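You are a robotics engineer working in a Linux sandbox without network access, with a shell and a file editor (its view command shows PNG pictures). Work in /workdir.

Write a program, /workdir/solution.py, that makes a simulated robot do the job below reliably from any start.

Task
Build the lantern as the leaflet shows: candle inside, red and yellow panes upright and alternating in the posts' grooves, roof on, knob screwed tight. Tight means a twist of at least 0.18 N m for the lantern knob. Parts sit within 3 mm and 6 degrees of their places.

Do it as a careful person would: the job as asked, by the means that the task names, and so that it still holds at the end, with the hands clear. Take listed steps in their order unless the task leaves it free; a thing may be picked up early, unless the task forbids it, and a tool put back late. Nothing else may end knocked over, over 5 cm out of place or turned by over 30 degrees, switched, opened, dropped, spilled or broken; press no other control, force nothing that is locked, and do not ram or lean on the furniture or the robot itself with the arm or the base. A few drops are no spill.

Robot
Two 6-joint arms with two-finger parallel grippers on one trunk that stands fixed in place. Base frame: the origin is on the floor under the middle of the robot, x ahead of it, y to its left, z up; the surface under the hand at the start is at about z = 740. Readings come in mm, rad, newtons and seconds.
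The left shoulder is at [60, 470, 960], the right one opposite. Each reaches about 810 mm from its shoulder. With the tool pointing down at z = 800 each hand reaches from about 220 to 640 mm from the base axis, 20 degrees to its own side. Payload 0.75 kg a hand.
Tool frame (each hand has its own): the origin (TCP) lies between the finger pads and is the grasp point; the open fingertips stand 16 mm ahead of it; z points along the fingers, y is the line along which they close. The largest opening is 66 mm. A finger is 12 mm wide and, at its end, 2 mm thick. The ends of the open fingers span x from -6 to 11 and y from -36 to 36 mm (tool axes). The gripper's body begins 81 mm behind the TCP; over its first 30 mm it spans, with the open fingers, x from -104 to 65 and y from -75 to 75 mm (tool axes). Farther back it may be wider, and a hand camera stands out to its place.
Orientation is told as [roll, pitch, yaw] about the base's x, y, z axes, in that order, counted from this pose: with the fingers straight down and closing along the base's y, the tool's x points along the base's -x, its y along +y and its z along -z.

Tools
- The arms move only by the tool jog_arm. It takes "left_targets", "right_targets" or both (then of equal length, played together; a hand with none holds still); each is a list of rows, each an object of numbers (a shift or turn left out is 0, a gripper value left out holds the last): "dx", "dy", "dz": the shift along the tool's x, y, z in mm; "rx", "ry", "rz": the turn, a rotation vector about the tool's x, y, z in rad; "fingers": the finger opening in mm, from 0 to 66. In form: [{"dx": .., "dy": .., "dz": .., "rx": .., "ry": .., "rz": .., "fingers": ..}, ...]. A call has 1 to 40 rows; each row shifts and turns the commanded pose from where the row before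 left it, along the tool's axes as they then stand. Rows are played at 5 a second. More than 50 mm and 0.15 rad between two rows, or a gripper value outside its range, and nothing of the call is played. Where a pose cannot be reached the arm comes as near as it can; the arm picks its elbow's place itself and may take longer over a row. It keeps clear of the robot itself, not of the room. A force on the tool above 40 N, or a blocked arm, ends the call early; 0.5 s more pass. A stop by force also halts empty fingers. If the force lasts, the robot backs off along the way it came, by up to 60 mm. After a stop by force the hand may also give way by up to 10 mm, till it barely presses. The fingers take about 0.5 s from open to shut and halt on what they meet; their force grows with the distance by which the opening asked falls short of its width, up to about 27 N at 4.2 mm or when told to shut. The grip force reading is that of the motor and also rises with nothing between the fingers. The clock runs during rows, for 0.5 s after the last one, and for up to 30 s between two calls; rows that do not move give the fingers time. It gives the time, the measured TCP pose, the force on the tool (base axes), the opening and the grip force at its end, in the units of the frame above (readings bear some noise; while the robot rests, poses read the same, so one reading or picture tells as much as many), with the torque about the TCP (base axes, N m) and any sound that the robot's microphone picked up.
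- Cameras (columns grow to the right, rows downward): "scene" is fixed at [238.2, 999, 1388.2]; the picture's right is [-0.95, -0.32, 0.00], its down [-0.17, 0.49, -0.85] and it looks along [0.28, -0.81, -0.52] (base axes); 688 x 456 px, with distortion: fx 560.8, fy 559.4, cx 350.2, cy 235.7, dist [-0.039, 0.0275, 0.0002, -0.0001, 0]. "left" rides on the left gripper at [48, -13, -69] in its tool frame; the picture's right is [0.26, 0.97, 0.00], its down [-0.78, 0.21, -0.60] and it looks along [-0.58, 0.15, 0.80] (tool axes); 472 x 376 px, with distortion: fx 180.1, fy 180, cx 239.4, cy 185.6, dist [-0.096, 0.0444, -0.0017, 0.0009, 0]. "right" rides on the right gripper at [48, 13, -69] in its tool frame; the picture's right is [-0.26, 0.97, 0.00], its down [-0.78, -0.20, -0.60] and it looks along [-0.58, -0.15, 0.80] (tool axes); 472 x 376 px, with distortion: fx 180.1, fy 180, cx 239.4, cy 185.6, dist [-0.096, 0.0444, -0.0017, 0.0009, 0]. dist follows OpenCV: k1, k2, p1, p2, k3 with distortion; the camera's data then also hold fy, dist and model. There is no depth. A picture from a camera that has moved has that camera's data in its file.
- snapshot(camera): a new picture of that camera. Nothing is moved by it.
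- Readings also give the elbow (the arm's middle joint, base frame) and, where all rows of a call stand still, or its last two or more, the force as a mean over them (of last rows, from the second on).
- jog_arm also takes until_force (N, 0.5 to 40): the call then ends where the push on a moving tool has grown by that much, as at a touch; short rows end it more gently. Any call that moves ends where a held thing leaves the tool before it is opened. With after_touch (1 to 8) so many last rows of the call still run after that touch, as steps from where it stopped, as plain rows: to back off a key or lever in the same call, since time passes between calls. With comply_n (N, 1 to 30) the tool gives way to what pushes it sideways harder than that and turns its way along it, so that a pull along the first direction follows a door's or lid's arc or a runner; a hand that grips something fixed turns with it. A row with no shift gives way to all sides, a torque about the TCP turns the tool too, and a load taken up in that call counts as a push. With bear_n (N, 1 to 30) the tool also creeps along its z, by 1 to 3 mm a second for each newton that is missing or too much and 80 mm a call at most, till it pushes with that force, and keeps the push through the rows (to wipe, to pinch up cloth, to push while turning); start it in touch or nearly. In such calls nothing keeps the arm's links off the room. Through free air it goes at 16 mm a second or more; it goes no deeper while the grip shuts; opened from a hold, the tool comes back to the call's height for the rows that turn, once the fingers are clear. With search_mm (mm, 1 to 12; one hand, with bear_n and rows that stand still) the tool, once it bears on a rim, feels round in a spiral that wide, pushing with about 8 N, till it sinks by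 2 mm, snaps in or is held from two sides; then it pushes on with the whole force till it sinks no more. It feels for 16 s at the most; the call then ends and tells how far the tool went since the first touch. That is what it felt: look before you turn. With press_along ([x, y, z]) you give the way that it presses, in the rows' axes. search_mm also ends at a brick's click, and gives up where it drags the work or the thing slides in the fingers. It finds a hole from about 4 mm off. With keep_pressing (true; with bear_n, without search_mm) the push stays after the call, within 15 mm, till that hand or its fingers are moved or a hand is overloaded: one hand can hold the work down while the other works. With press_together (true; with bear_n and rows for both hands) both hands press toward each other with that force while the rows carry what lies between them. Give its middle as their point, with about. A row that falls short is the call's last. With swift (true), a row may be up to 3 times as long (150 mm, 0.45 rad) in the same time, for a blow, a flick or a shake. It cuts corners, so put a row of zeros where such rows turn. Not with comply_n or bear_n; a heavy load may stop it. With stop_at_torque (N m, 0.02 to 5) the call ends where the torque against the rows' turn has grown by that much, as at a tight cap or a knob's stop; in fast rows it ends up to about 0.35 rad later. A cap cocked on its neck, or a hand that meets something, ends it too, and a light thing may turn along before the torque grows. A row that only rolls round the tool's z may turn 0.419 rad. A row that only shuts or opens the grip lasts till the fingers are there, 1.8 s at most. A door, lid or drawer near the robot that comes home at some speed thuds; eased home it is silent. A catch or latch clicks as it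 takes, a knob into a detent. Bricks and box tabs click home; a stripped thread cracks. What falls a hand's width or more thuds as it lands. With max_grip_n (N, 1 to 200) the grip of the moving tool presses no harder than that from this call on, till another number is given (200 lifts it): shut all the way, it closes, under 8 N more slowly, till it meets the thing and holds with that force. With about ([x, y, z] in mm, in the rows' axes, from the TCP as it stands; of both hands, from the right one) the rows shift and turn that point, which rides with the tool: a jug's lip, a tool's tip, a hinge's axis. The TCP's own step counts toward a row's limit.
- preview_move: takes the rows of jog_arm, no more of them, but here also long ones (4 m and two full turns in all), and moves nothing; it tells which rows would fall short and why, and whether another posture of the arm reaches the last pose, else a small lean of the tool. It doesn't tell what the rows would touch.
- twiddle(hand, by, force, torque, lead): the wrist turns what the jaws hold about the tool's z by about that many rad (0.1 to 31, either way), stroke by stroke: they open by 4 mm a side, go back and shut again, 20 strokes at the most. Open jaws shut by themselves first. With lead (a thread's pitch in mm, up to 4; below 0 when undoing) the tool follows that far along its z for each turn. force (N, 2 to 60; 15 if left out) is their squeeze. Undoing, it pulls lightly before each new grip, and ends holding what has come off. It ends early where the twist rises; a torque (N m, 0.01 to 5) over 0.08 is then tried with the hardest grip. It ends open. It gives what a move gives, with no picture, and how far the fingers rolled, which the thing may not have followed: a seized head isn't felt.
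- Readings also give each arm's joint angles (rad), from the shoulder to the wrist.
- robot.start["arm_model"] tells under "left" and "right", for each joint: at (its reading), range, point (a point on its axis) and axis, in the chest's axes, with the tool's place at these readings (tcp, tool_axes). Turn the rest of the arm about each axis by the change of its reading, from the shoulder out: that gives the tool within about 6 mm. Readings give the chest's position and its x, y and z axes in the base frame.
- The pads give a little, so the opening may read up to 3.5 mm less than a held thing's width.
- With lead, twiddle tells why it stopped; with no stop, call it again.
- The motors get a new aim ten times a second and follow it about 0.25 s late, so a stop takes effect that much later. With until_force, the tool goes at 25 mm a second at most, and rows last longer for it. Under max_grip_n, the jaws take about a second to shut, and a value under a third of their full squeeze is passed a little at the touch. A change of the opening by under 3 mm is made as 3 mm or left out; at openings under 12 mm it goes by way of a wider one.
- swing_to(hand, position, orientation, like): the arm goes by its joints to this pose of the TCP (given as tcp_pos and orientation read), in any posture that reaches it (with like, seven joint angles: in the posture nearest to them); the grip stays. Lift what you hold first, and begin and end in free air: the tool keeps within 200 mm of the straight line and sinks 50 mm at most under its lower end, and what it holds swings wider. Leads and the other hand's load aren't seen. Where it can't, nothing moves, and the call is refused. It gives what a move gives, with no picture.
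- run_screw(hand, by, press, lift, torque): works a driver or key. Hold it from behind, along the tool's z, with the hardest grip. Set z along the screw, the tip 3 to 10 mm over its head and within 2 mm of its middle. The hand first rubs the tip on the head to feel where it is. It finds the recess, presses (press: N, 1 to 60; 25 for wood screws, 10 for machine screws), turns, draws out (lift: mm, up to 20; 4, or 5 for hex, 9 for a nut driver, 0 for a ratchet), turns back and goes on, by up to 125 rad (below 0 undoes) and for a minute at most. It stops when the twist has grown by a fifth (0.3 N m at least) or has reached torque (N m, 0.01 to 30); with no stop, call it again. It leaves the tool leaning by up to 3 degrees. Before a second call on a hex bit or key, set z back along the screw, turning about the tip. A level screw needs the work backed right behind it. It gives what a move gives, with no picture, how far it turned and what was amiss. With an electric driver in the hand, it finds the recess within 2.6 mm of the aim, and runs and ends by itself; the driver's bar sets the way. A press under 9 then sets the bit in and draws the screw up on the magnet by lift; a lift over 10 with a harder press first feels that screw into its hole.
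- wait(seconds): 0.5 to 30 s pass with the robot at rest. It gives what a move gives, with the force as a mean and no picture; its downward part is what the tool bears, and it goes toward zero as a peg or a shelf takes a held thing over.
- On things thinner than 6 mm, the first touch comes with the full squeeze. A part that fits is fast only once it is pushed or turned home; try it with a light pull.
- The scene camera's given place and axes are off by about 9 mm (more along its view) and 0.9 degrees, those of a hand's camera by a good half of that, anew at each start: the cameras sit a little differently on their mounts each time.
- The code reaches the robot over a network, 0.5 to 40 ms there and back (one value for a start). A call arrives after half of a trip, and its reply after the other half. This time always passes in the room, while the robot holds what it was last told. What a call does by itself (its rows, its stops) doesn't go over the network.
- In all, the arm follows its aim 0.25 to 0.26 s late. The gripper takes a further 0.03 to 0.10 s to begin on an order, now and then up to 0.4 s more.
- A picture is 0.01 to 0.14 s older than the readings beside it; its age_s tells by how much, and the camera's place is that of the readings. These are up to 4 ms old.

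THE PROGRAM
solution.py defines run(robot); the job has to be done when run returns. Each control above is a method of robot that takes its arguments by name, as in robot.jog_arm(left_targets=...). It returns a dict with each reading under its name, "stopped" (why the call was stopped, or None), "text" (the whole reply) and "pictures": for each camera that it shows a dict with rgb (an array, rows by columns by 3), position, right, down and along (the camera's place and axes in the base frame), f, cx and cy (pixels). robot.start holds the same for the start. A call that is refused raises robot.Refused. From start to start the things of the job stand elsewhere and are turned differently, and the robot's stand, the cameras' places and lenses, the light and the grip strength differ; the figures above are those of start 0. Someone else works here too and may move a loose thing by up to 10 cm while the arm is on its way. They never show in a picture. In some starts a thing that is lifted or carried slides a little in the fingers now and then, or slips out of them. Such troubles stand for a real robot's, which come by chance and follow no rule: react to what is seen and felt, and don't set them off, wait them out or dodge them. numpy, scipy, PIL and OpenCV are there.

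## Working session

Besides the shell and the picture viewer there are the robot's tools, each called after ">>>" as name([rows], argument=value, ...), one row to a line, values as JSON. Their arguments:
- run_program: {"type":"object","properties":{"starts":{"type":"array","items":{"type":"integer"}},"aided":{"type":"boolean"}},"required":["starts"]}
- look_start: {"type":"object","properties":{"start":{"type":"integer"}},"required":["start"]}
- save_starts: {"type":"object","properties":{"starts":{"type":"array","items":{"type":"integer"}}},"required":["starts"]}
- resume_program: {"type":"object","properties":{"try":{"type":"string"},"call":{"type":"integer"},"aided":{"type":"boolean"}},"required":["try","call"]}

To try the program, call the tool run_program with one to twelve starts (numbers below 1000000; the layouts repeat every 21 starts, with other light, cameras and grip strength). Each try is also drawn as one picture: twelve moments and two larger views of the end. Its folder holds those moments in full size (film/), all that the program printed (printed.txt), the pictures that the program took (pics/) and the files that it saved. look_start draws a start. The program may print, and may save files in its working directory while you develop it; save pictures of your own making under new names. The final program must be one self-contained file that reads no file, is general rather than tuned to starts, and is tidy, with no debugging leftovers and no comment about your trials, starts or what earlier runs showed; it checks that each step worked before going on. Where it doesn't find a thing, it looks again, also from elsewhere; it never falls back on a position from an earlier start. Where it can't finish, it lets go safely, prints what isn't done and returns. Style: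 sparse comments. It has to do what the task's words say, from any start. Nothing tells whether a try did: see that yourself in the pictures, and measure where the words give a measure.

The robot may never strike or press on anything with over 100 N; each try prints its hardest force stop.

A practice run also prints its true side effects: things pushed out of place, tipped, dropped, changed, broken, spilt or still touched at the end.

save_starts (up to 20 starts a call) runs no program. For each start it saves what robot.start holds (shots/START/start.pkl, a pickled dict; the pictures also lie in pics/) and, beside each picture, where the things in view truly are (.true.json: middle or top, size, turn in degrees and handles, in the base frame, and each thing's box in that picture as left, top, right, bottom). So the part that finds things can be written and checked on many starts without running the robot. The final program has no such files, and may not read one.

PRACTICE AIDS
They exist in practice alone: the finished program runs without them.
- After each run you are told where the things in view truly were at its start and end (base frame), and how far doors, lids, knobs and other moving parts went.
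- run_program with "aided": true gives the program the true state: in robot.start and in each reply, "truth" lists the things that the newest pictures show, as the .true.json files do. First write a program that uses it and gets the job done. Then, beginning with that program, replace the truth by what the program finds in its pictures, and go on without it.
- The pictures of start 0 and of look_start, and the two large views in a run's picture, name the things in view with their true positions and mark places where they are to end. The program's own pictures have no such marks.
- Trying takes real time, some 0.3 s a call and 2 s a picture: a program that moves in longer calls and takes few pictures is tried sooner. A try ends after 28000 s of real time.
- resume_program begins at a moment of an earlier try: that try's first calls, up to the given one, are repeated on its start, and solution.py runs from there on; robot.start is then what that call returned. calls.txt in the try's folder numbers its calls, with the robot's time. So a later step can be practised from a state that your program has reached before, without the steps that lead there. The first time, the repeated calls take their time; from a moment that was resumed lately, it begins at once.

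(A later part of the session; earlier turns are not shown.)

```bash
cd /workdir && wc -l src/*.py && cat dev/scen.py && cat dev/sab.py | head -120
```

```text
   210 src/a_geom.py
    55 src/b_shapes.py
   332 src/c_vision.py
   243 src/d_arm.py
   165 src/e_space.py
   227 src/f_cell.py
   293 src/f_find.py
   138 src/f_finds.py
   180 src/g_plans.py
   232 src/h_skills.py
   337 src/i_job.py
  2412 total
SCEN={
 7:dict(drops={('post',1):'i',('pane',2):'i',('post',4):'i'}),
 11:dict(drops={('pane',1):'i',('pane',4):'i',('knob',1):9}),
 13:dict(drops={('post',1):12,('pane',2):'i'}),
 15:dict(drops={('post',6):'i',('pane',1):22,('knob',1):14}),
 17:dict(drops={('candle',1):22,('post',3):25,('pane',6):'i'}),
 19:dict(drops={('post',2):'i',('pane',1):8,('pane',5):28,('roof',1):16}),
}
"""sabotage for dev runs. drops: {(kind, nth fetch): rows after the grip}; errors: {nth pane: twist added to the in-hand estimate}"""
from dbg import *
from collections import Counter
def sabotage(rec,drops={},errors={},early=True):
    S=dict(left=None,n=Counter(),err=None,blind=False); fe=Job.fetch; tk=Job.take; ins=Job.inspect; pl=Arm.play; ig=Job.in_grooves
    def fetch(c,plan):
        kind=plan.body.name.split()[0]; fresh=plan.body.name not in S; S[plan.body.name]=1
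        S['due']=S['err']=None; S['blind']=False
        if fresh:
            S['n'][kind]+=1; S['due']=drops.get((kind,S['n'][kind]))
            S['err']=errors.get(S['n'][kind]) if kind=='pane' else None
        return fe(c,plan)
    def take(c,b,g):
        tk(c,b,g)
        if isinstance(S['due'],int): S['left'],S['due'],S['arm'],S['w']=S['due'],None,g.arm,g.hold.width
    def play(a,rows,**k):
        if S['left'] is not None and a is S['arm']:
            if S['left']<len(rows):
                i=S['left']; S['left']=None; rows=[dict(r) for r in rows[:i]]+[{'dx':0.} for _ in range(8)]
                rows[i]['fingers']=float(min(S['w']+12,66)); rows[i+4]['fingers']=0.; print('  SABOTAGE drop',rec.n+1,i)
                pl(a,rows,**k); a.command=None; return 'the held thing left the tool'
            else: S['left']-=len(rows)
        return pl(a,rows,**k)
    def inspect(c,arm,G):
        v=ins(c,arm,G); S['blind']=False
        if S['due']=='i':
            S['due']=None; S['left'],S['arm'],S['w']=1,arm,c.held(arm).grasp.hold.width; c.move(arm,tf((0,12,-20))@arm.pose())
        if S['err'] is not None:
            b=c.held(arm); e=S['err']; S['err']=None; S['blind']=not early; print('  SABOTAGE error',e)
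            c.belief.x[c.belief.blocks[b.name]]+=np.array([e[0],e[1],0,e[1]/92,-e[0]/92,np.radians(e[2])])
            c.belief.loosen(b.name,np.zeros(6)); S['undo']=b,np.array([e[0],e[1],0,e[1]/92,-e[0]/92,np.radians(e[2])])
        return v
    def in_grooves(c,arm,p):
        ok=ig(c,arm,p); print('   in_grooves',ok)
        if not ok and not S['blind'] and S.get('undo'): b,d=S.pop('undo'); c.belief.x[c.belief.blocks[b.name]]-=d
        S.pop('undo',None)
        return ok or S['blind']
    Job.fetch=fetch; Job.take=take; Arm.play=play; Job.inspect=inspect; Job.in_grooves=in_grooves
```

```bash
cd /workdir && cat src/h_skills.py
```

```text
# ---------------------------------------------------------------- taking and placing

SEARCH = [(0, 0), (0, 0), (0, 1.5), (0, -1.5), (1.5, 0), (-1.5, 0), (0, 0)]


class Hands(Planner):
    plan = None

    def take(self, body, grasp):
        arm, hold = grasp.arm, grasp.hold

        def back(distance):
            return body.pose() @ grasp.spin @ hold.pose @ lift(-distance)

        self.go(arm, back(50), hold.opening)
        self.sight(arm, body.root())
        self.move(arm, back(24))
        self.sight(arm, body.root())
        if hold.width > 55:
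            # There is little room between the fingers, and little height to grip.
            self.move(arm, back(9), step=6)
            self.sight(arm, body)
            arm.settle(back(7), PINCH, .7)
            self.move(arm, back(-2.5), step=4, learn=0)
        else:
            self.move(arm, back(0), step=9)
            arm.settle(back(0), PINCH, 1.2)
        st(arm, 'at ' + body.name, back(0))  #dev
        arm.grip(0)
        st(arm, 'shut', back(0))  #dev
        if not hold.fits(arm.opening):
            raise Trouble(f'the fingers did not close on the {body.name}') if body.holder in self.arms else Lost(body)
        if body.holder not in self.arms:
            body.home = body.holder, body.seat
        off = inv(back(0) @ tf(PINCH)) @ arm.pose() @ tf(PINCH)
        off = tf(off[:3, 3] * [1, 0, 1], ry(rv(off[:3, :3])[1]))
        body.put(arm, inv(hold.pose @ tf(PINCH) @ off @ tf(-PINCH)))
        body.grasp, body.shape = Grasp(arm, hold, np.eye(4)), CANDLE if body is self.candle else body.shape
        self.doubt(body)

    def way_out(self, body):
        """How far a thing has to be lifted straight up."""
        if body is self.base:
            return 38
        X = apply(inv(self.base.pose()) @ body.pose(), body.shape.corners)
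        off_centre = norm(X.mean(0)[:2])
        top = ROD_TOP if off_centre < 8 else DECK + POST_TOP if off_centre < POST_RING and body in self.panes else 0
        return max(25, top + 15 - X[:, 2].min())

    def fetch(self, plan):
        """Picks a thing up and passes it on until the last hand of the plan has it."""
        body, arm, self.plan = plan.body, plan.grasps[0].arm, plan
        print('fetch', body.name, f'{plan.cost:.1f}', '>'.join(f'{g.arm.name[0]}{g.hold.tilt}' for g in plan.grasps), plan.target[:3, 3].round())  #dev
        if len(plan.grasps) == 1:
            self.park(self.other(arm))
        if body.holder is not arm:
            height = self.way_out(body)
            self.take(body, plan.grasps[0])
            self.move(arm, lift(height) @ arm.pose(), step=8, learn=0)
        for grasp in plan.grasps[1:]:
            self.go(arm, grasp.meeting @ inv(body.local()))
            self.sight(arm, body)
            self.take(body, grasp)
            self.withdraw(arm, 55)
            arm = grasp.arm
        return arm

    def withdraw(self, arm, distance=35):
        arm.grip(min(arm.opening + 14, 66))
        for T in (arm.pose() @ lift(-distance), lift(distance) @ arm.pose(), arm.pose() @ lift(-20)):
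            if within_limits(arm.solve(T)):
                return self.move(arm, T, step=12)

    def set_down(self, arm, T, level=False):
        body = self.held(arm)
        self.go(arm, lift(30) @ T @ inv(body.local()), level=level)
        self.sight(arm, body)
        self.move(arm, lift(-1) @ T @ inv(body.local()), step=5, learn=0)
        body.put(None, T)
        self.doubt(body, 2)
        self.withdraw(arm)
        self.sight(arm, body)

    def drag(self, body):
        """Presses the fingertips on a fallen part and slides it toward a place where a hand can take it."""
        X, middle, options, ways, costs = apply(body.pose(), body.shape.points), body.middle(), [], [], []
        top = middle + UP * (200 - cast([(body.shape, body.pose())], middle + 200 * UP, -UP[None])[0][0])
        touches = [leaning(top + 2.5 * UP, heading, tilt) @ tf(-TIP)
                   for heading, tilt in grid(circle(16), np.radians([0, -20, 20, -35, 40, -45, 55]))]
        for way, length in product(ring(1, 12), (50, 100, 150)):
            path = X[:, :2] + np.linspace(0, length, 8)[:, None, None] * way
            gaps = self.floor_gaps(path, [body]).min(1)
            if gaps[1:].min() > min(gaps[0], 4) and (path[-1].min(0) > self.span[0] - 10).all():
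                reach = min(self.reach(arm, middle[:2] + length * way) for arm in self.arms)
                for G in touches:
                    E = tf((*length * way, 0)) @ G
                    ways.append([G @ lift(-40), G, E, E @ lift(-40)])
                    costs.append(max(reach - 500, 0) / 8 + max(60 - gaps[-1], 0) / 8 + length / 100)
        for arm in self.arms if ways else ():
            ranked = Space(self, arm, [body], alone=True).ranked(np.array(ways), 0, np.array(costs))
            options += [(cost, arm, ways[k]) for cost, k in islice(ranked, 1)]
        if not options:
            raise Trouble(f'the {body.name} lies out of reach')
        _, arm, (before, start, end, after) = min(options, key=first)
        print('drag', body.name, arm.name, start[:3, 3].round(), end[:3, 3].round(), np.degrees(lean_of(start)).round())  #dev
        self.park(self.other(arm))
        self.go(arm, before, 40)
        self.sight(arm, body)
        start, end = (tf(body.middle() - middle - 8 * UP) @ G for G in (start, end))
        arm.grip(0)
        self.move(arm, start, step=6, learn=0)
        self.move(arm, end, step=6, learn=0)
        self.move(arm, after, step=9)
        body.put(None, tf(end[:3, 3] - start[:3, 3]) @ body.pose())
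        raise Lost(body)

    def inspect(self, arm, G):
        """Measures how the held thing sits in the fingers, close to the tool pose G where two cameras see it well."""
        body, space, best = self.held(arm), Space(self, arm), (np.inf, G)
        scene = [(b.shape, b.pose()) for b in self.placed() if b is not body] + [(STAND, np.eye(4))]
        eye, load = (inv(arm.pose()) @ arm.camera.pose())[:3, 3], self.bulk(body, arm.pose())
        around = apply(body.local(), body.shape.corners[:, None] + grid(*[(-9, 9)] * 3)).reshape(-1, 3)
        around = around[::len(around) // 50 | 1]
        for shift in sorted(grid(*[np.arange(-240, 241, 40)] * 2, (0, 50, 100)), key=norm):
            T, cost = tf(shift) @ G, norm(shift) / 250
            q = arm.solve(T)
            if cost >= best[0] or not strain(q) < 4:
                continue
            B, X = arm.balls(q, T, arm.opening, load), apply(T, around)
            cost += 3 * (1 - self.overview.sees_past(np.vstack([B[B[:, 3] > 0], space.other]), X).mean())
            if cost < best[0] and space.gaps(B).min() > 15:
                for weight, place in ((6, apply(T, eye)), (2, self.overview.T[:3, 3])):
                    cost += weight * (cast(scene, place, X - place)[0] < 1e8).mean()
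                best = min(best, (cost, T), key=first)
        self.go(arm, best[1])
        return self.sight(arm, body, aside=True)

    def find_front(self, arm):
        """Shows a post that has tumbled to the cameras from all sides, to tell which of its faces is the gold one."""
        post, gold = self.held(arm), np.zeros(6)
        headings = [leaning((400, arm.side * 200, 1050), heading, 0) for heading in arm.side * np.array([0, -2, 1.6, -1])]
        for G in headings:
            gold += gold_faces(self.inspect(arm, G), post)
            print('    gold', gold.round(2))  #dev
            if np.diff(np.sort(gold))[-1] > .35 and gold.max() > .15:
                break
        post.put(arm, post.local() @ turns(6)[gold.argmax()])
        self.doubt(post)
        post.grasp.hold = min(POST_HANDLING.holds, key=lambda hold: norm(rv((post.local() @ hold.pose)[:3, :3])))
        post.tumbled = False

    def offset(self, body, seat):
        """Where the end of a part that goes in first is from its place in a seat."""
        tip = np.array([0, 0, -TENON if body in self.posts else 0])
        return apply(inv(self.base.pose() @ seat) @ body.pose(), tip) - tip

    def in_grooves(self, arm, pane):
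        return self.post_lean(self.sight(arm, self.base, without=pane)) < LEAN

    def push_home(self, arm, seat, entry):
        """Lowers the held part into its seat in the base; it begins to engage at the height entry."""
        body = self.held(arm)
        slender = body in self.posts + self.panes

        def tool(height, shift=(0, 0)):
            return self.base.pose() @ seat @ tf((*shift, height)) @ inv(body.local())

        def sinks(height, shift):
            for more in (0, 4, 8):
                self.move(arm, tool(height - more, shift), step=2.5, learn=0)
                if body is self.knob and self.offset(body, seat)[2] > height + 3:
                    for angle in np.copysign(1.5, arm.q[5]) * np.array([-1, 1]):
                        self.moved(arm, arm.roll(angle, .2))
                sp(self, body, seat, 'tried')  #dev
                *aside, lag = self.offset(body, seat) - [*shift, height]
                if lag < 3 or norm(aside) > 4 or arm.push() > 6.5:
                    break
            return lag < 3 and norm(aside) < 4

        for shift in SEARCH:
            if slender:
                self.inspect(arm, tool(entry + 20))
                sp(self, body, seat, 'inspected')  #dev
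            self.go(arm, tool(entry + 20), level=body is self.roof)
            for attempt in range(3):
                self.sight(arm, self.base, *[body] * (not slender), scale=.1 if attempt else 1,
                           without=slender and body, aside=body is self.roof)
                self.move(arm, *[tool(entry + 18, shift)] * (attempt > 0), tool(entry + 6, shift), step=6, learn=.6)
                sp(self, body, seat, f'over {shift}')  #dev
                if norm(self.offset(body, seat)[:2] - shift) < 1.3:
                    break
            if all(sinks(height, shift) for height in (entry - 6, entry - 12) if height > 0):
                if body not in self.panes or self.in_grooves(arm, body):
                    break
            self.move(arm, tool(entry + 20, shift), step=6, learn=0)
        else:
            raise Trouble(f'the {body.name} does not go in')
        goals = ((-3, 3), (-8, 5.5))
        if body in self.panes:
            # A pane slides the last bit by itself, so the fingers can stay off the posts.
            space = Space(self, arm)
            height = next((h for h in range(3, 21, 3) if space.room(tool(h), hand_balls(arm.opening + 14)) > 3.5), 21)
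            goals = ((height, 28),)
        for height, enough in goals:
            self.move(arm, tool(height), step=9, learn=0)
            sp(self, body, seat, 'home')  #dev
            *aside, height = self.offset(body, seat)
            if height < enough and norm(aside) < 7:
                return
        raise Trouble(f'the {body.name} sticks')

    def insert(self, arm, seat, entry):
        body = self.held(arm)
        try:
            self.push_home(arm, seat, entry)
        except Trouble:
            *aside, height = self.offset(body, seat)
            if norm(aside) > 8 or height > entry + 5:
                raise
            if not body.missing:
                self.move(arm, lift(entry + 15 - height) @ arm.pose(), step=6, learn=0)
                raise
            # It has slipped from the fingers over its seat, and may well have slid home.
            body.missing = False
        body.put(self.base, seat, SEATED * 8)
        self.withdraw(arm)
        views = self.sight(arm, body)
        print('   seated', body.name, self.offset(body, seat).round(1), f'{body.fit:.2f}/{body.points}')  #dev
        askew = body.seen() and not self.in_seat(body, seat) and body is not self.knob
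        if askew or body in self.panes and self.post_lean(views) > LEAN:
            raise Lost(body)
        body.put(self.base, seat, SEATED)
```

```bash
cd /workdir && cat src/i_job.py
```

```text
# ---------------------------------------------------------------- the job

ROOF_SEAT = 132.0
KNOB_SEAT = ROOF_SEAT + ROOF_HEIGHT
THREAD = 5.5
TIGHT = .18


def post_seat(k):
    return turn(rz(k * SIXTH)) @ tf((POST_RING, 0, DECK))


def pane_seat(k):
    return turn(rz((k + .5) * SIXTH)) @ tf((POST_RING * np.cos(SIXTH / 2), 0, DECK), rz(np.pi / 2))


SEATS = [lift(DECK), *map(post_seat, range(6)), *map(pane_seat, range(6)), lift(ROOF_SEAT)]
DONE = Plan(0, None, [])
PANE_TOOLS = np.array([[[[lift(h) @ pane_seat(k) @ flip @ hold.pose for h in (0, POST_TOP + 25)]
                         for hold in PANE_TOP_HOLDS] for flip in turns(2)] for k in range(6)])


class Job(Hands):
    site, arranged, tight = None, False, False

    def handling(self, body):
        return {self.base: BASE_HANDLING, self.roof: ROOF_HANDLING, self.candle: CANDLE_HANDLING,
                self.knob: KNOB_HANDLING}.get(body, POST_HANDLING if body in self.posts else PANE_HANDLING)

    def bring_within_reach(self):
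        for body in (self.candle, *self.posts, *self.panes, self.knob):
            if body.holder is None and body.tumbled:
                return self.drag(body)
        raise Trouble('a part is out of reach')

    def shift(self, plan):
        if plan is None:
            return self.bring_within_reach()
        self.set_down(self.fetch(plan), plan.target, plan.body is self.base)

    def fit(self, plan, entry):
        if plan is None:
            return self.bring_within_reach()
        seat = inv(self.base.pose()) @ plan.target
        self.insert(self.fetch(plan), seat, entry)

    # Where things go on the table

    def site_cost(self, T):
        """How hard the left arm finds the work on a base that stands at T."""
        cost = strain(self.left.solve(T @ PANE_TOOLS.reshape(-1, 4, 4))).reshape(PANE_TOOLS.shape[:4]).max(3)
        cost = (cost + [hold.cost for hold in PANE_TOP_HOLDS]).min((1, 2))
        return cost.max() + cost.mean()

    def sites(self):
        """Free places for the base within easy reach of the left arm, as (cost, pose)."""
        (x0, y0), (x1, y1) = self.span
        S = grid(np.arange(x0 + 52, x1 - 100, 10), np.arange(y0 + 100, y1 + 58, 10), circle(6) / 6)
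        S = S[(self.reach(self.left, S) < 560) & (self.reach(self.left, S) > 300)]
        corners = ring(100, 6)
        rim = np.linspace(corners, np.roll(corners, 1, 0), 5, endpoint=False).reshape(-1, 2) @ [1, 1j]
        rims = (S[:, :2] @ [1, 1j])[:, None] + rim * np.exp(1j * S[:, 2:])
        small = [b for b in (self.candle, self.knob) if b.holder is None]
        room = self.floor_gaps(np.stack([rims.real, rims.imag], -1), [self.base, *small]).min(1)
        room = np.minimum(room, self.floor_gaps(S[:, :2], [self.base, *small]))
        cost = ((np.maximum(36 - room, 0) / 16) ** 2 + norm(S[:, :2] - self.base.pose()[:2, 3]) / 150
                + np.maximum(x0 + 80 - S[:, 0], 0) / 30 + np.maximum(S[:, 1] + 60 - y1, 0) / 60
                + sum(2.5 * (norm(S[:, :2] - b.middle()[:2]) < 135) for b in small))
        chosen = []
        for cost, k in sorted((cost[k] + self.site_cost(flat(*S[k])), k) for k in np.flatnonzero(room > 11)):
            if cost < np.inf and len(chosen) < 16 and all(norm(S[k, :2] - T[:2, 3]) > 25 for _, T in chosen):
                chosen.append((cost, flat(*S[k])))
        return chosen

    def spots(self, body):
        """Free places for a thing that is in the way, better the more room they have."""
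        (x0, y0), (x1, y1) = self.span
        size = 100 if body is self.base else 22
        S = grid(np.arange(x0 + size * .6 + 15, x1 - size, 30), np.arange(y0 + size, y1 - size, 30))
        room = self.floor_gaps(S, [body]) - size
        if body is not self.base:
            room = np.minimum(room, norm(S - (self.base.pose() if self.site is None else self.site)[:2, 3]) - 100 - size)
        reach = self.reach(self.left, S) if body is self.base else np.minimum(*(self.reach(a, S) for a in self.arms))
        cost = ((np.maximum((40 if body is self.base else 100) - room, 0) / 45) ** 2 + np.maximum(reach - 500, 0) / 45
                + np.maximum(380 - reach, 0) / 45 + norm(S - body.middle()[:2]) / 400)
        chosen = []
        for k in np.argsort(cost):
            if room[k] > 20 and len(chosen) < 12 and all(norm(S[k] - xy) > 50 for _, xy in chosen):
                chosen.append((cost[k], S[k]))
        return chosen

    def set_aside(self, body, onward=None, limit=np.inf):
        """A plan to move a thing to a free spot, if given one from which onward() finds a plan within the limit."""
        options, handling = [], self.handling(body)
        for cost, xy in self.spots(body):
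            targets = [flat(*xy, 0) @ handling.spins]
            if body is self.knob:
                targets += [flat(*xy, yaw) @ lying(KNOB) @ handling.spins for yaw in circle(8)]
            options += [(cost, group) for group in targets]
        best = None
        for _ in range(14):
            if not options:
                break
            targets = np.concatenate([group for _, group in options])
            plan = self.choose([body], handling, targets, costs=np.repeat([c for c, _ in options], len(handling.spins)))
            if plan is None or plan.cost + 3 > limit or onward is None:
                return best if onward else plan
            with self.supposing({body: (None, plan.target)}):
                rest = onward()
            if rest and plan.cost + rest.cost < limit:
                best, limit = plan, plan.cost + rest.cost - 1
            options = [(c, group) for c, group in options if np.abs(group - plan.target).max((1, 2)).min() > 1e-6]
        return best

    def mount(self, body, plan_for, entry):
        """Fits a thing, or first moves it to where that is easier."""
        plan = plan_for()
        detour = self.set_aside(body, plan_for, plan.cost - 1 if plan else np.inf) if (
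            plan is None or plan.cost > 11) else None
        if detour:
            return self.shift(detour)
        self.fit(plan, entry)

    # The steps

    def graspable(self, body, site=None, built=False):
        """Whether a hand can get at the candle or the knob, with the bare base or the lantern at a site."""
        places = {}
        if site is not None:
            margin = unit(body.middle() - site[:3, 3]) * [1, 1, 0] * (20 if built else 5)
            places[self.base] = None, tf(margin) @ site
        if built:
            places.update({part: (self.base, seat) for part, seat in zip([self.candle, *self.posts, *self.panes, self.roof], SEATS)})
        with self.supposing(places):
            return any(plan for arm in self.arms
                       for plan in self.first_grasps(Space(self, arm, alone=True), body, self.handling(body)))

    def hindered(self, body, site):
        moving = norm(site - self.base.pose()).max() > 0
        return (moving and norm(body.middle()[:2] - site[:2, 3]) < 135
                or not self.graspable(body, site, built=body is self.knob))

    def arrange(self):
        """Moves one thing so that the base comes within easy reach and the lantern will not bar a hand's way."""
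        here, best = self.base.pose(), (np.inf,)
        small = {body: self.graspable(body) for body in (self.candle, self.knob) if body.holder is None}
        for cost, site in sorted([(self.site_cost(here) - (1.5 if self.site is None else 6), here), *self.sites()], key=first):
            if cost < best[0]:
                hindered = [body for body in small if self.hindered(body, site)]
                cost += sum(2.5 if small[body] else 4 if self.graspable(body, site) else 30 for body in hindered)
                best = min(best, (cost, site, hindered), key=first)
        if best[0] == np.inf:
            raise Trouble('there is no room for the base within reach')
        cost, self.site, hindered = best
        print('site', self.site[:2, 3].round(), f'cost {cost:.1f} now {self.site_cost(here):.1f}', [b.name for b in hindered])  #dev
        for body in hindered:
            if small[body]:
                return self.shift(self.set_aside(body, lambda: None if self.hindered(body, self.site) else DONE))
        for body in hindered:
            if not self.graspable(body, self.site):
                return self.shift(self.set_aside(self.base, lambda: DONE if self.graspable(body) else None))
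        if self.site is not here:
            return self.shift(self.choose([self.base], BASE_HANDLING, self.site @ turns(6)) or self.set_aside(self.base))
        self.arranged = True

    def candle_plan(self):
        return self.choose([self.candle], CANDLE_HANDLING, self.base.pose() @ lift(DECK) @ turns(48), ROD_TOP - DECK)

    def mount_candle(self):
        self.mount(self.candle, self.candle_plan, ROD_TOP - DECK)

    def loose(self, parts):
        return [part for part in parts if part.holder is not self.base]

    def due(self, parts):
        """The parts to choose from: one that is in a hand comes first, then those that have strayed."""
        return ([p for p in parts if p.holder in self.arms] or [p for p in parts if p.holder is None and self.graspable(p)]
                or self.loose(parts))

    def free_seats(self, parts, seat):
        taken = [p.seat[:3, 3] for p in parts if p.holder is self.base]
        return [k for k in range(6) if all(norm(seat(k)[:3, 3] - p) > 20 for p in taken)]

    def mount_post(self):
        seats = sorted((self.base.pose() @ post_seat(k) for k in self.free_seats(self.posts, post_seat)),
                       key=lambda T: -self.reach(self.left, T[:3, 3]))
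        plan = self.choose(self.due(self.posts), POST_HANDLING, seats, TENON, 5 * np.arange(len(seats)))
        if plan and plan.body.tumbled:
            return self.find_front(self.fetch(plan))
        self.fit(plan, TENON)

    def pane_plan(self, shape, parity):
        seats = [self.base.pose() @ pane_seat(k) @ flip for k in self.free_seats(self.panes, pane_seat)
                 if k % 2 == parity for flip in turns(2)]
        return self.choose([p for p in self.due(self.panes) if p.shape is shape], PANE_HANDLING, seats, POST_TOP)

    def mount_pane(self):
        self.fit(cheapest([self.pane_plan(PANES[RED], 0), self.pane_plan(PANES[YELLOW], 1)]), POST_TOP)

    def mount_roof(self):
        seats = self.base.pose() @ lift(ROOF_SEAT) @ turns(6)
        self.fit(self.choose([self.roof], ROOF_HANDLING, seats, 66), ROD_TOP - ROOF_SEAT - 6)

    def knob_plan(self):
        return self.choose([self.knob], KNOB_HANDLING, self.base.pose() @ lift(KNOB_SEAT + THREAD) @ turns(12), 10)

    def mount_knob(self):
        self.mount(self.knob, self.knob_plan, ROD_TOP - KNOB_SEAT - THREAD)

    def grip_knob(self, arm, roll):
        """Takes the knob on the rod anew with the wrist at a roll; returns the torque of the wrist's own friction."""
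        knob, hold = self.knob, KNOB_HANDLING.holds[0]
        self.moved(arm, arm.roll(roll - .12 - arm.q[5], .41) or arm.roll(.12, .05))
        friction = arm.torque()
        knob.put(self.base, lift(knob.local()[2, 3]), [.1, .1, 1.5, .003, .003, 0])
        self.sight(arm, knob)
        G = knob.pose() @ turn(rz(yaw_of(inv(knob.pose()) @ arm.pose() @ inv(hold.pose)))) @ hold.pose
        if norm(twist(arm.pose(), G)[:3]) > 4:
            self.move(arm, G, step=9)
        arm.settle(G, PINCH, 1.2, 3, 1.2)
        arm.grip(0)
        if not hold.fits(arm.opening):
            raise Trouble('the fingers did not close on the knob')
        self.move(arm, lift(-2.5) @ arm.pose(), learn=0)
        return friction

    def tighten(self):
        hold = KNOB_HANDLING.holds[0]
        ways = taking(self.knob.pose() @ turns(24) @ hold.pose)
        options = [(cost + norm(twist(arm.pose(), ways[k, 2])) / 100, arm, ways[k, 2]) for arm in self.arms
                   for cost, k in Space(self, arm, alone=True).ranked(ways, 40)]
        if not options:
            raise Trouble('the knob is out of reach')
        _, arm, G = min(options, key=first)
        self.park(self.other(arm))
        if norm(twist(arm.pose(), G)[:3]) > 45:
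            self.go(arm, G @ lift(-35), 42)
        snug, frictions = False, []
        for _ in range(14):
            arm.grip(42)
            frictions.append(self.grip_knob(arm, 0 if snug else -2.65))
            height = self.knob.local()[2, 3] - KNOB_SEAT
            print(f'   knob h={height:.1f} friction={frictions[-1]} snug={snug} t={arm.reply["time"]:.0f}')  #dev
            if snug and height < 2 and self.nip_up(arm) - np.median(frictions) > TIGHT + .02:
                self.tight = True
                return self.withdraw(arm, 45)
            snug = arm.roll(2.7 - arm.q[5], .2, stop_at_torque=.12) is not None
        raise Trouble('the knob does not come tight')

    def nip_up(self, arm):
        """Turns on until the fingers have slid over a few ridges of the knob; returns the torque that they reached."""
        torques = []
        for _ in range(20):
            self.moved(arm, arm.roll(.04, .02))
            torques.append(arm.torque())
        print('   torques', np.round(torques, 2), arm.reply[arm.name + '_grip_force'])  #dev
        return np.mean(sorted(torques)[-3:])

    def undone(self):
        groups = {'candle': [self.candle], 'posts': self.posts, 'panes': self.panes, 'roof': [self.roof], 'knob': [self.knob]}
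        return [name for name, parts in groups.items() if self.loose(parts)] + ['tightening'] * (not self.tight)

    def held_parts(self):
        return [body for body in self.bodies if body.holder in self.arms]

    def next_step(self):
        if not self.arranged and self.loose(self.panes) and self.held_parts() in ([], [self.base]):
            return self.arrange
        return {'candle': self.mount_candle, 'posts': self.mount_post, 'panes': self.mount_pane, 'roof': self.mount_roof,
                'knob': self.mount_knob, 'tightening': self.tighten}[self.undone()[0]]

    def recover(self):
        """Frees the empty hands, and finds what has slipped from them or been moved."""
        reply = self.robot.wait(seconds=1)
        for arm in self.arms:
            arm.read(reply)
            body = self.held(arm)
            if body and not body.grasp.hold.fits(arm.opening):
                holder, seat = body.home
                fell_back = holder is not None and norm((holder.pose() @ seat - body.pose())[:3, 3]) < 30
                body.put(*(body.home if fell_back else (None, tf((*body.middle()[:2], TABLE_Z)))))
                body.missing = True
            elif body:
                body.missing = False
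        for arm in self.arms:
            if self.held(arm) is None and Route(Space(self, arm), arm.opening, ()).room(arm.q) < 8:
                self.withdraw(arm, 45)
        for body in self.bodies:
            if body.missing:
                if not (body.holder and self.confirm(body)):
                    self.arranged, body.tumbled = False, True
                    (self.find if body.shape in SIGNS else self.find_fallen)(body)
                self.stand_back()

    def let_go(self, arm):
        """Puts whatever the hand holds down on the table as it is."""
        body, space = self.held(arm), Space(self, arm, alone=True)
        X = self.bulk(body, np.eye(4))
        for _, xy in [*self.spots(body), (0, X.mean(0)[:2])]:
            G = tf((*(xy - X.mean(0)[:2]), TABLE_Z + 1 - X[:, 2].min())) @ arm.pose()
            if strain(arm.solve(G)) < np.inf and space.room(G, hand_balls(arm.opening)) > 0:
                self.go(arm, lift(30) @ G, level=self.handling(body).level)
                self.move(arm, G, step=6)
                body.put(None, body.pose())
                return self.withdraw(arm)

    def build(self):
        failures, sound = Counter(), True
        while self.undone():
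            try:
                if not sound:
                    self.recover()
                self.plan, sound = None, True
                self.watch()
                self.next_step()()
            except (*SETBACKS, self.robot.Refused) as trouble:
                tb(self, trouble)  #dev
                stage, sound = sum(body.holder is self.base for body in self.bodies), False
                failures[stage] += 1
                if failures[stage] > (8 if stage else 20) or failures.total() > 45:
                    raise
                for grasp in self.plan.grasps if self.plan else ():
                    self.mishaps[grasp.arm, grasp.hold] += 1.5


def run(robot):
    job = Job(robot)
    try:
        job.survey()
        job.build()
    except (*SETBACKS, robot.Refused) as trouble:
        print(f'Not done: {", ".join(job.undone())}; {trouble}.')
    for arm in job.arms:
        with suppress(*SETBACKS, robot.Refused):
            if job.held(arm):
                job.let_go(arm)
    job.stand_back()
```

```bash
cd /workdir && cat src/f_cell.py
```

```text
# ---------------------------------------------------------------- the work place

ON_TABLE = np.array([1, 1, 0, 0, 0, .007])
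IN_HAND = np.array([.8, .15, .8, .005, .02, .01])
SEATED = np.array([.2, .2, .2, .006, .006, .015])
LEAN = 4.5


class Cell:
    """The robot and everything on the table."""

    def __init__(self, robot):
        self.robot, self.belief = robot, Belief()
        self.left, self.right = self.arms = [Arm(robot, self.belief, name) for name in ('left', 'right')]
        self.overview = View(robot.start['pictures']['scene'])
        self.scene = Camera(self.belief, 'scene', None, self.overview.told, [7, 7, 12, .014, .014, .014])
        self.bodies, self.span, self.tried, self.alarms, self.mishaps = [], None, [], [], Counter()
        self.base, self.roof = self.body('base', BASE), self.body('roof', ROOF)
        self.candle, self.knob = self.body('candle', CANDLE), self.body('knob', KNOB)
        self.post_rack, self.pane_rack = self.body('post rack', POST_RACK), self.body('pane rack', PANE_RACK)
        self.posts = [self.body(f'post {k}', POST) for k in range(6)]
        self.panes = [self.body(f'pane {k}', PANES[ANY]) for k in range(6)]
        for post, (x, y) in zip(self.posts, grid((25, -25), (-55, 0, 55))):
            post.put(self.post_rack, tf((x, y, 22)), [.2, .2, 0, .005, .005, .02])
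        for pane, (y, x) in zip(self.panes, grid((-32, 32), (-93, 0, 93))):
            pane.put(self.pane_rack, tf((x, y, 8), rx(.052)), [.4, .3, 0, .012, .002, .005])

    def body(self, name, shape):
        self.bodies.append(Body(self.belief, name, shape))
        return self.bodies[-1]

    def placed(self):
        return [b for b in self.bodies if b.root().seat is not None]

    def other(self, arm):
        return self.right if arm is self.left else self.left

    def held(self, arm):
        return next((b for b in self.bodies if b.holder is arm), None)

    def bulk(self, body, frame):
        """The points of a thing and of what it bears, in a frame."""
        return np.vstack([np.zeros((0, 3))] + [apply(inv(frame) @ b.pose(), b.shape.points)
                                               for b in self.placed() if body in (b, b.root())])

    @contextmanager
    def supposing(self, places):
        """Lets things be elsewhere for a while: places maps each to its (holder, seat)."""
        before = {body: (body.holder, body.seat) for body in places}
        try:
            for body, (holder, seat) in places.items():
                body.holder, body.seat = holder, seat @ inv(body.local()) @ body.seat
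            yield
        finally:
            for body, (holder, seat) in before.items():
                body.holder, body.seat = holder, seat

    def reach(self, arm, xy):
        return norm(np.asarray(xy)[..., :2] - arm.shoulder[:2])

    def wall(self):
        """Behind the parts stand the leaflet and the stores."""
        return self.span[1, 0] + 60

    def within_bounds(self, X):
        """Which points are over the part of the table that is in use."""
        low, high = self.span + [[-50, -150], [90, 200]]
        return ((X[..., :2] > low) & (X[..., :2] < high)).all(-1)

    def floor_gaps(self, points, ignore):
        """How far points on the table are from the things that stand on it."""
        gaps = np.full(points.shape[:-1], 500.0)
        for body in self.placed():
            if body.holder is None and body not in ignore:
                sides = ConvexHull(apply(body.pose(), body.shape.corners)[:, :2]).equations
                gaps = np.minimum(gaps, (points @ sides[:, :2].T + sides[:, 2]).max(-1))
        return gaps

    def picture(self, camera):
        view = View(self.robot.snapshot(camera=camera.name)['pictures'][camera.name])
        view.camera, view.reading, view.T = camera, camera.arm and camera.arm.reply, camera.pose()
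        return view

    def mask_hands(self, view):
        for arm in self.arms:
            if arm is view.camera.arm:
                view.hide([(FINGERS[side], arm.pose() @ tf((0, side * arm.opening / 2, 0))) for side in (1, -1)])
            else:
                view.hide_balls(arm.balls(arm.q, arm.pose(), arm.opening))

    def find_fingers(self, arm, view):
        for side, tip in arm.tips.items():
            tip.put(arm, tf((0, side * arm.opening / 2, 0)), [0, .1, 0, 0, 0, 0])
        absorb(self.belief, view, arm.camera, arm.tips.values(), [])

    def take_in(self, view, bodies=None):
        """Learns from a picture, which may be an earlier one."""
        arm = view.camera.arm
        now = arm and arm.reply
        for body in self.bodies:
            body.fit, body.points = 0.0, 0
        if view.reading is not now:
            arm.read(view.reading)
        absorb(self.belief, view, view.camera, self.placed() if bodies is None else bodies, self.placed())
        if view.reading is not now:
            arm.read(now)
        return view

    def look(self, arm, bodies=None, fingers=False):
        view = self.picture(arm.camera)
        if fingers:
            self.find_fingers(arm, view)
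        self.mask_hands(view)
        self.belief.loosen(arm.name + ' zeros', [3e-4] * 6)
        return self.take_in(view, bodies)

    def look_around(self, bodies=None):
        view = self.picture(self.scene)
        self.mask_hands(view)
        return self.take_in(view, bodies)

    def doubt(self, body, scale=1.0):
        """Allows for the thing having shifted since it was last seen."""
        root = body.root()
        if root.holder is None:
            root.loosen(ON_TABLE * scale, tf(root.middle()))
        else:
            root.loosen(IN_HAND * scale, root.holder.pose() @ tf(PINCH))

    def showing(self, root):
        """How well, and at how many points, a thing and all that it bears fit the last picture."""
        family = [b for b in self.placed() if root in (b, b.root())]
        points = sum(b.points for b in family)
        return sum(b.fit * b.points for b in family) / max(points, 1), points

    def sight(self, arm, *bodies, scale=1.0, without=None, aside=False):
        """Measures things in a new picture, and aside in one of the scene camera too.

        It allows for a small shift or, if that fits clearly better, for a larger one."""
        views = [self.look_around([]), self.look(arm, [])] if aside else [self.look(arm, [])]
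        belief, x, P, tries = self.belief, self.belief.x, self.belief.P, []
        for wider in (scale, 5):
            belief.x, belief.P, fits = x.copy(), P.copy(), []
            for body in bodies:
                self.doubt(body, wider)
            for view in views:
                self.take_in(view, [b for b in self.placed() if b is not without])
                fits += [fit for fit, points in (self.showing(b.root()) for b in bodies) if points >= 10]
            worth = np.mean(fits or [1]) - .12 * len(tries)
            tries.append((worth, belief.x, belief.P, {b: (b.fit, b.points) for b in self.bodies}))
            print('    sight', [b.name for b in bodies], wider, np.round(fits, 2)) if len(tries) > 1 or worth < .75 or aside else None  #dev
            if worth > .75:
                break
        _, belief.x, belief.P, fits = max(tries, key=first)
        for body in self.bodies:
            body.fit, body.points = fits[body]
        for body in [*(b.root() for b in bodies), *bodies]:
            fit, points = self.showing(body)
            least = .55 if body.holder is None and body in (self.candle, self.knob) else .3
            if fit < least and points >= 25 and body.root().holder is None:
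                raise Lost(body)
        return views

    def watch(self):
        """Checks in the scene camera that nothing on the table has been moved."""
        x, P = self.belief.x.copy(), self.belief.P.copy()
        things = [b for b in self.bodies if b.holder is None]
        for body in things:
            self.doubt(body, 2)
        self.look_around([b for b in self.placed() if b not in self.panes])
        self.belief.x, self.belief.P = x, P
        print('    watch', ' '.join(f'{b.name[:6]}:{self.showing(b)[0]:.2f}/{self.showing(b)[1]}' for b in things), [f'{b.name}:{b.fit:.2f}/{b.points}' for b in self.bodies if b.points >= 10 and b.fit < .5])  #dev
        for body in things:
            fit, points = self.showing(body)
            if fit < .55 and points >= 25 and all(norm(body.middle() - place) > 12 for place in self.alarms):
                self.alarms.append(body.middle())
                raise Lost(body)

    def post_lean(self, views):
        """How far the top of any post in the base is pushed aside, as by a pane that has missed its groove."""
        x, P = self.belief.x.copy(), self.belief.P.copy()
        posts = [post for post in self.posts if post.holder is self.base]
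        for post in posts:
            post.loosen([0, 0, 0, .035, .035, .05], post.pose())
        for view in views:
            self.take_in(view, [b for b in self.placed() if b not in self.panes])
        leans = [POST_TOP * norm(self.belief[post.name][3:5]) for post in posts if post.seen()]
        print('    lean', ' '.join(f'{POST_TOP * norm(self.belief[p.name][3:5]):.1f}:{p.fit:.2f}/{p.points}' for p in posts))  #dev
        self.belief.x, self.belief.P = x, P
        return max(leans, default=0)

    def in_seat(self, body, seat):
        return norm(body.local()[:3, 3] - seat[:3, 3]) < (2.6 if body is self.roof else 4)

    def park(self, arm):
        T = leaning((330, arm.side * 520, 1050), 0, 0)
        if norm(arm.pose()[:3, 3] - T[:3, 3]) > 40:
            self.go(arm, T, make_way=False)

    def stand_back(self):
        """Parks the empty hands; one may have to wait for the other."""
        for arm in (self.left, self.right, self.left):
            with suppress(*SETBACKS, self.robot.Refused):
                if self.held(arm) is None:
                    self.park(arm)

    def go(self, arm, T, opening=None, level=False, make_way=True):
        load = self.bulk(self.held(arm), arm.pose())
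        route, goal = Route(Space(self, arm), max(opening or 0, arm.opening), load, level), arm.joints_for(T)
        way = route.find(arm.q, goal, 40 if make_way else 300) if route.room(goal) > 0 or not make_way else None
        if way is not None:
            return self.moved(arm, arm.follow(route.pace(way), opening))
        if not make_way:
            raise Trouble(f'the {arm.name} arm finds no free way')
        if self.held(self.other(arm)) is None:
            self.park(self.other(arm))
        self.go(arm, T, opening, level, False)

    def move(self, arm, *poses, step=15, learn=.3):
        self.moved(arm, arm.move(poses, step, learn=learn))

    def moved(self, arm, stopped):
        body = self.held(arm)
        if body and not body.grasp.hold.fits(arm.opening):
            raise Lost(body)
        if stopped:
            raise Trouble(f'the {arm.name} arm was stopped: {stopped}')
```

```bash
cd /workdir && ls -lt dev | head -20 && ls -lt tmp | head -10 && cat dev/probe.py && cat dev/ed.py && df -h . | tail -1 && free -m
```

```text
total 516
-rw-r--r-- 1 agent agent   1464 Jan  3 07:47 x.py
drwxr-xr-x 2 agent agent   4096 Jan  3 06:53 __pycache__
-rw-r--r-- 1 agent agent 119574 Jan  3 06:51 lantern.py
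-rw-r--r-- 1 agent agent    383 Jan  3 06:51 scen.py
-rw-r--r-- 1 agent agent   2304 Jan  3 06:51 sab.py
-rw-r--r-- 1 agent agent   1853 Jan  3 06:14 m7.py
-rwxr-xr-x 1 agent agent    359 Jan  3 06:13 brief.sh
-rw-r--r-- 1 agent agent   2217 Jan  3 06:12 mock.py
-rw-r--r-- 1 agent agent    778 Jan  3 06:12 probe.py
-rw-r--r-- 1 agent agent   1182 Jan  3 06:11 m6.py
-rw-r--r-- 1 agent agent 114547 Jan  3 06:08 fallback_029.py
-rw-r--r-- 1 agent agent    405 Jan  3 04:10 an13.py
-rw-r--r-- 1 agent agent   2570 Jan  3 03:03 an.py
-rw-r--r-- 1 agent agent    569 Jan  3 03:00 an12.py
-rw-r--r-- 1 agent agent    790 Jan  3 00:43 m5.py
-rw-r--r-- 1 agent agent    481 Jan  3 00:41 an11.py
-rw-r--r-- 1 agent agent    656 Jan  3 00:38 an10.py
-rw-r--r-- 1 agent agent    773 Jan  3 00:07 an9.py
-rw-r--r-- 1 agent agent   1575 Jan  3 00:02 ins.py
total 13472
-rw-r--r-- 1 agent agent  355774 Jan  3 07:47 m.png
-rw-r--r-- 1 agent agent     352 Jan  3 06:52 b.txt
-rw-r--r-- 1 agent agent     584 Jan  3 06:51 a.txt
-rw-r--r-- 1 agent agent    1546 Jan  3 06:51 prints.pkl
-rw-r--r-- 1 agent agent  555959 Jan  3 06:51 acc2.pkl
-rw-r--r-- 1 agent agent  494165 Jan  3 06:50 acc.pkl
-rw-r--r-- 1 agent agent   61973 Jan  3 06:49 acc5.pkl
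-rw-r--r-- 1 agent agent  317176 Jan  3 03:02 a.png
-rw-r--r-- 1 agent agent  538650 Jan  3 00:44 fail.pkl
import os; os.environ['OMP_NUM_THREADS']=os.environ['OPENBLAS_NUM_THREADS']='1'
import sys,shutil; sys.path.insert(0,'/workdir/dev')
from dbg import *
def run(robot):
    shutil.copy('/workdir/dev/lantern.py','lantern.py')
    rec=Rec(robot); hook(rec,True); dumps(rec); out=sys.stdout; sys.stdout=open('out.txt','w',buffering=1); t0=time.process_time()
    from scen import SCEN; from sab import sabotage; S=SCEN.get(int(os.getcwd().split('start')[-1]))
    if S: sabotage(rec,**S)
    try: LN.run(rec)
    finally:
        rec.save(); print(f'END n={rec.n} t={rec.log[-1][2].get("time")} cpu={time.process_time()-t0:.0f}'); sys.stdout=out
        print(''.join(l[:110].rstrip()+'\n' for l in [l for l in open('out.txt') if l.startswith(('  TROUBLE','Not done','END'))][-4:]))
def sub(f,a,b):
    f='/workdir/src/'+f.removesuffix('.py')+'.py' if '/' not in f else f
    s=open(f).read(); assert s.count(a)==1,(f,s.count(a),a); open(f,'w').write(s.replace(a,b))
/dev/vda        252G  6.2G   76G   8% /
               total        used        free      shared  buff/cache   available
Mem:            3987         360        2976          13         891        3626
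Swap:              0           0           0
```

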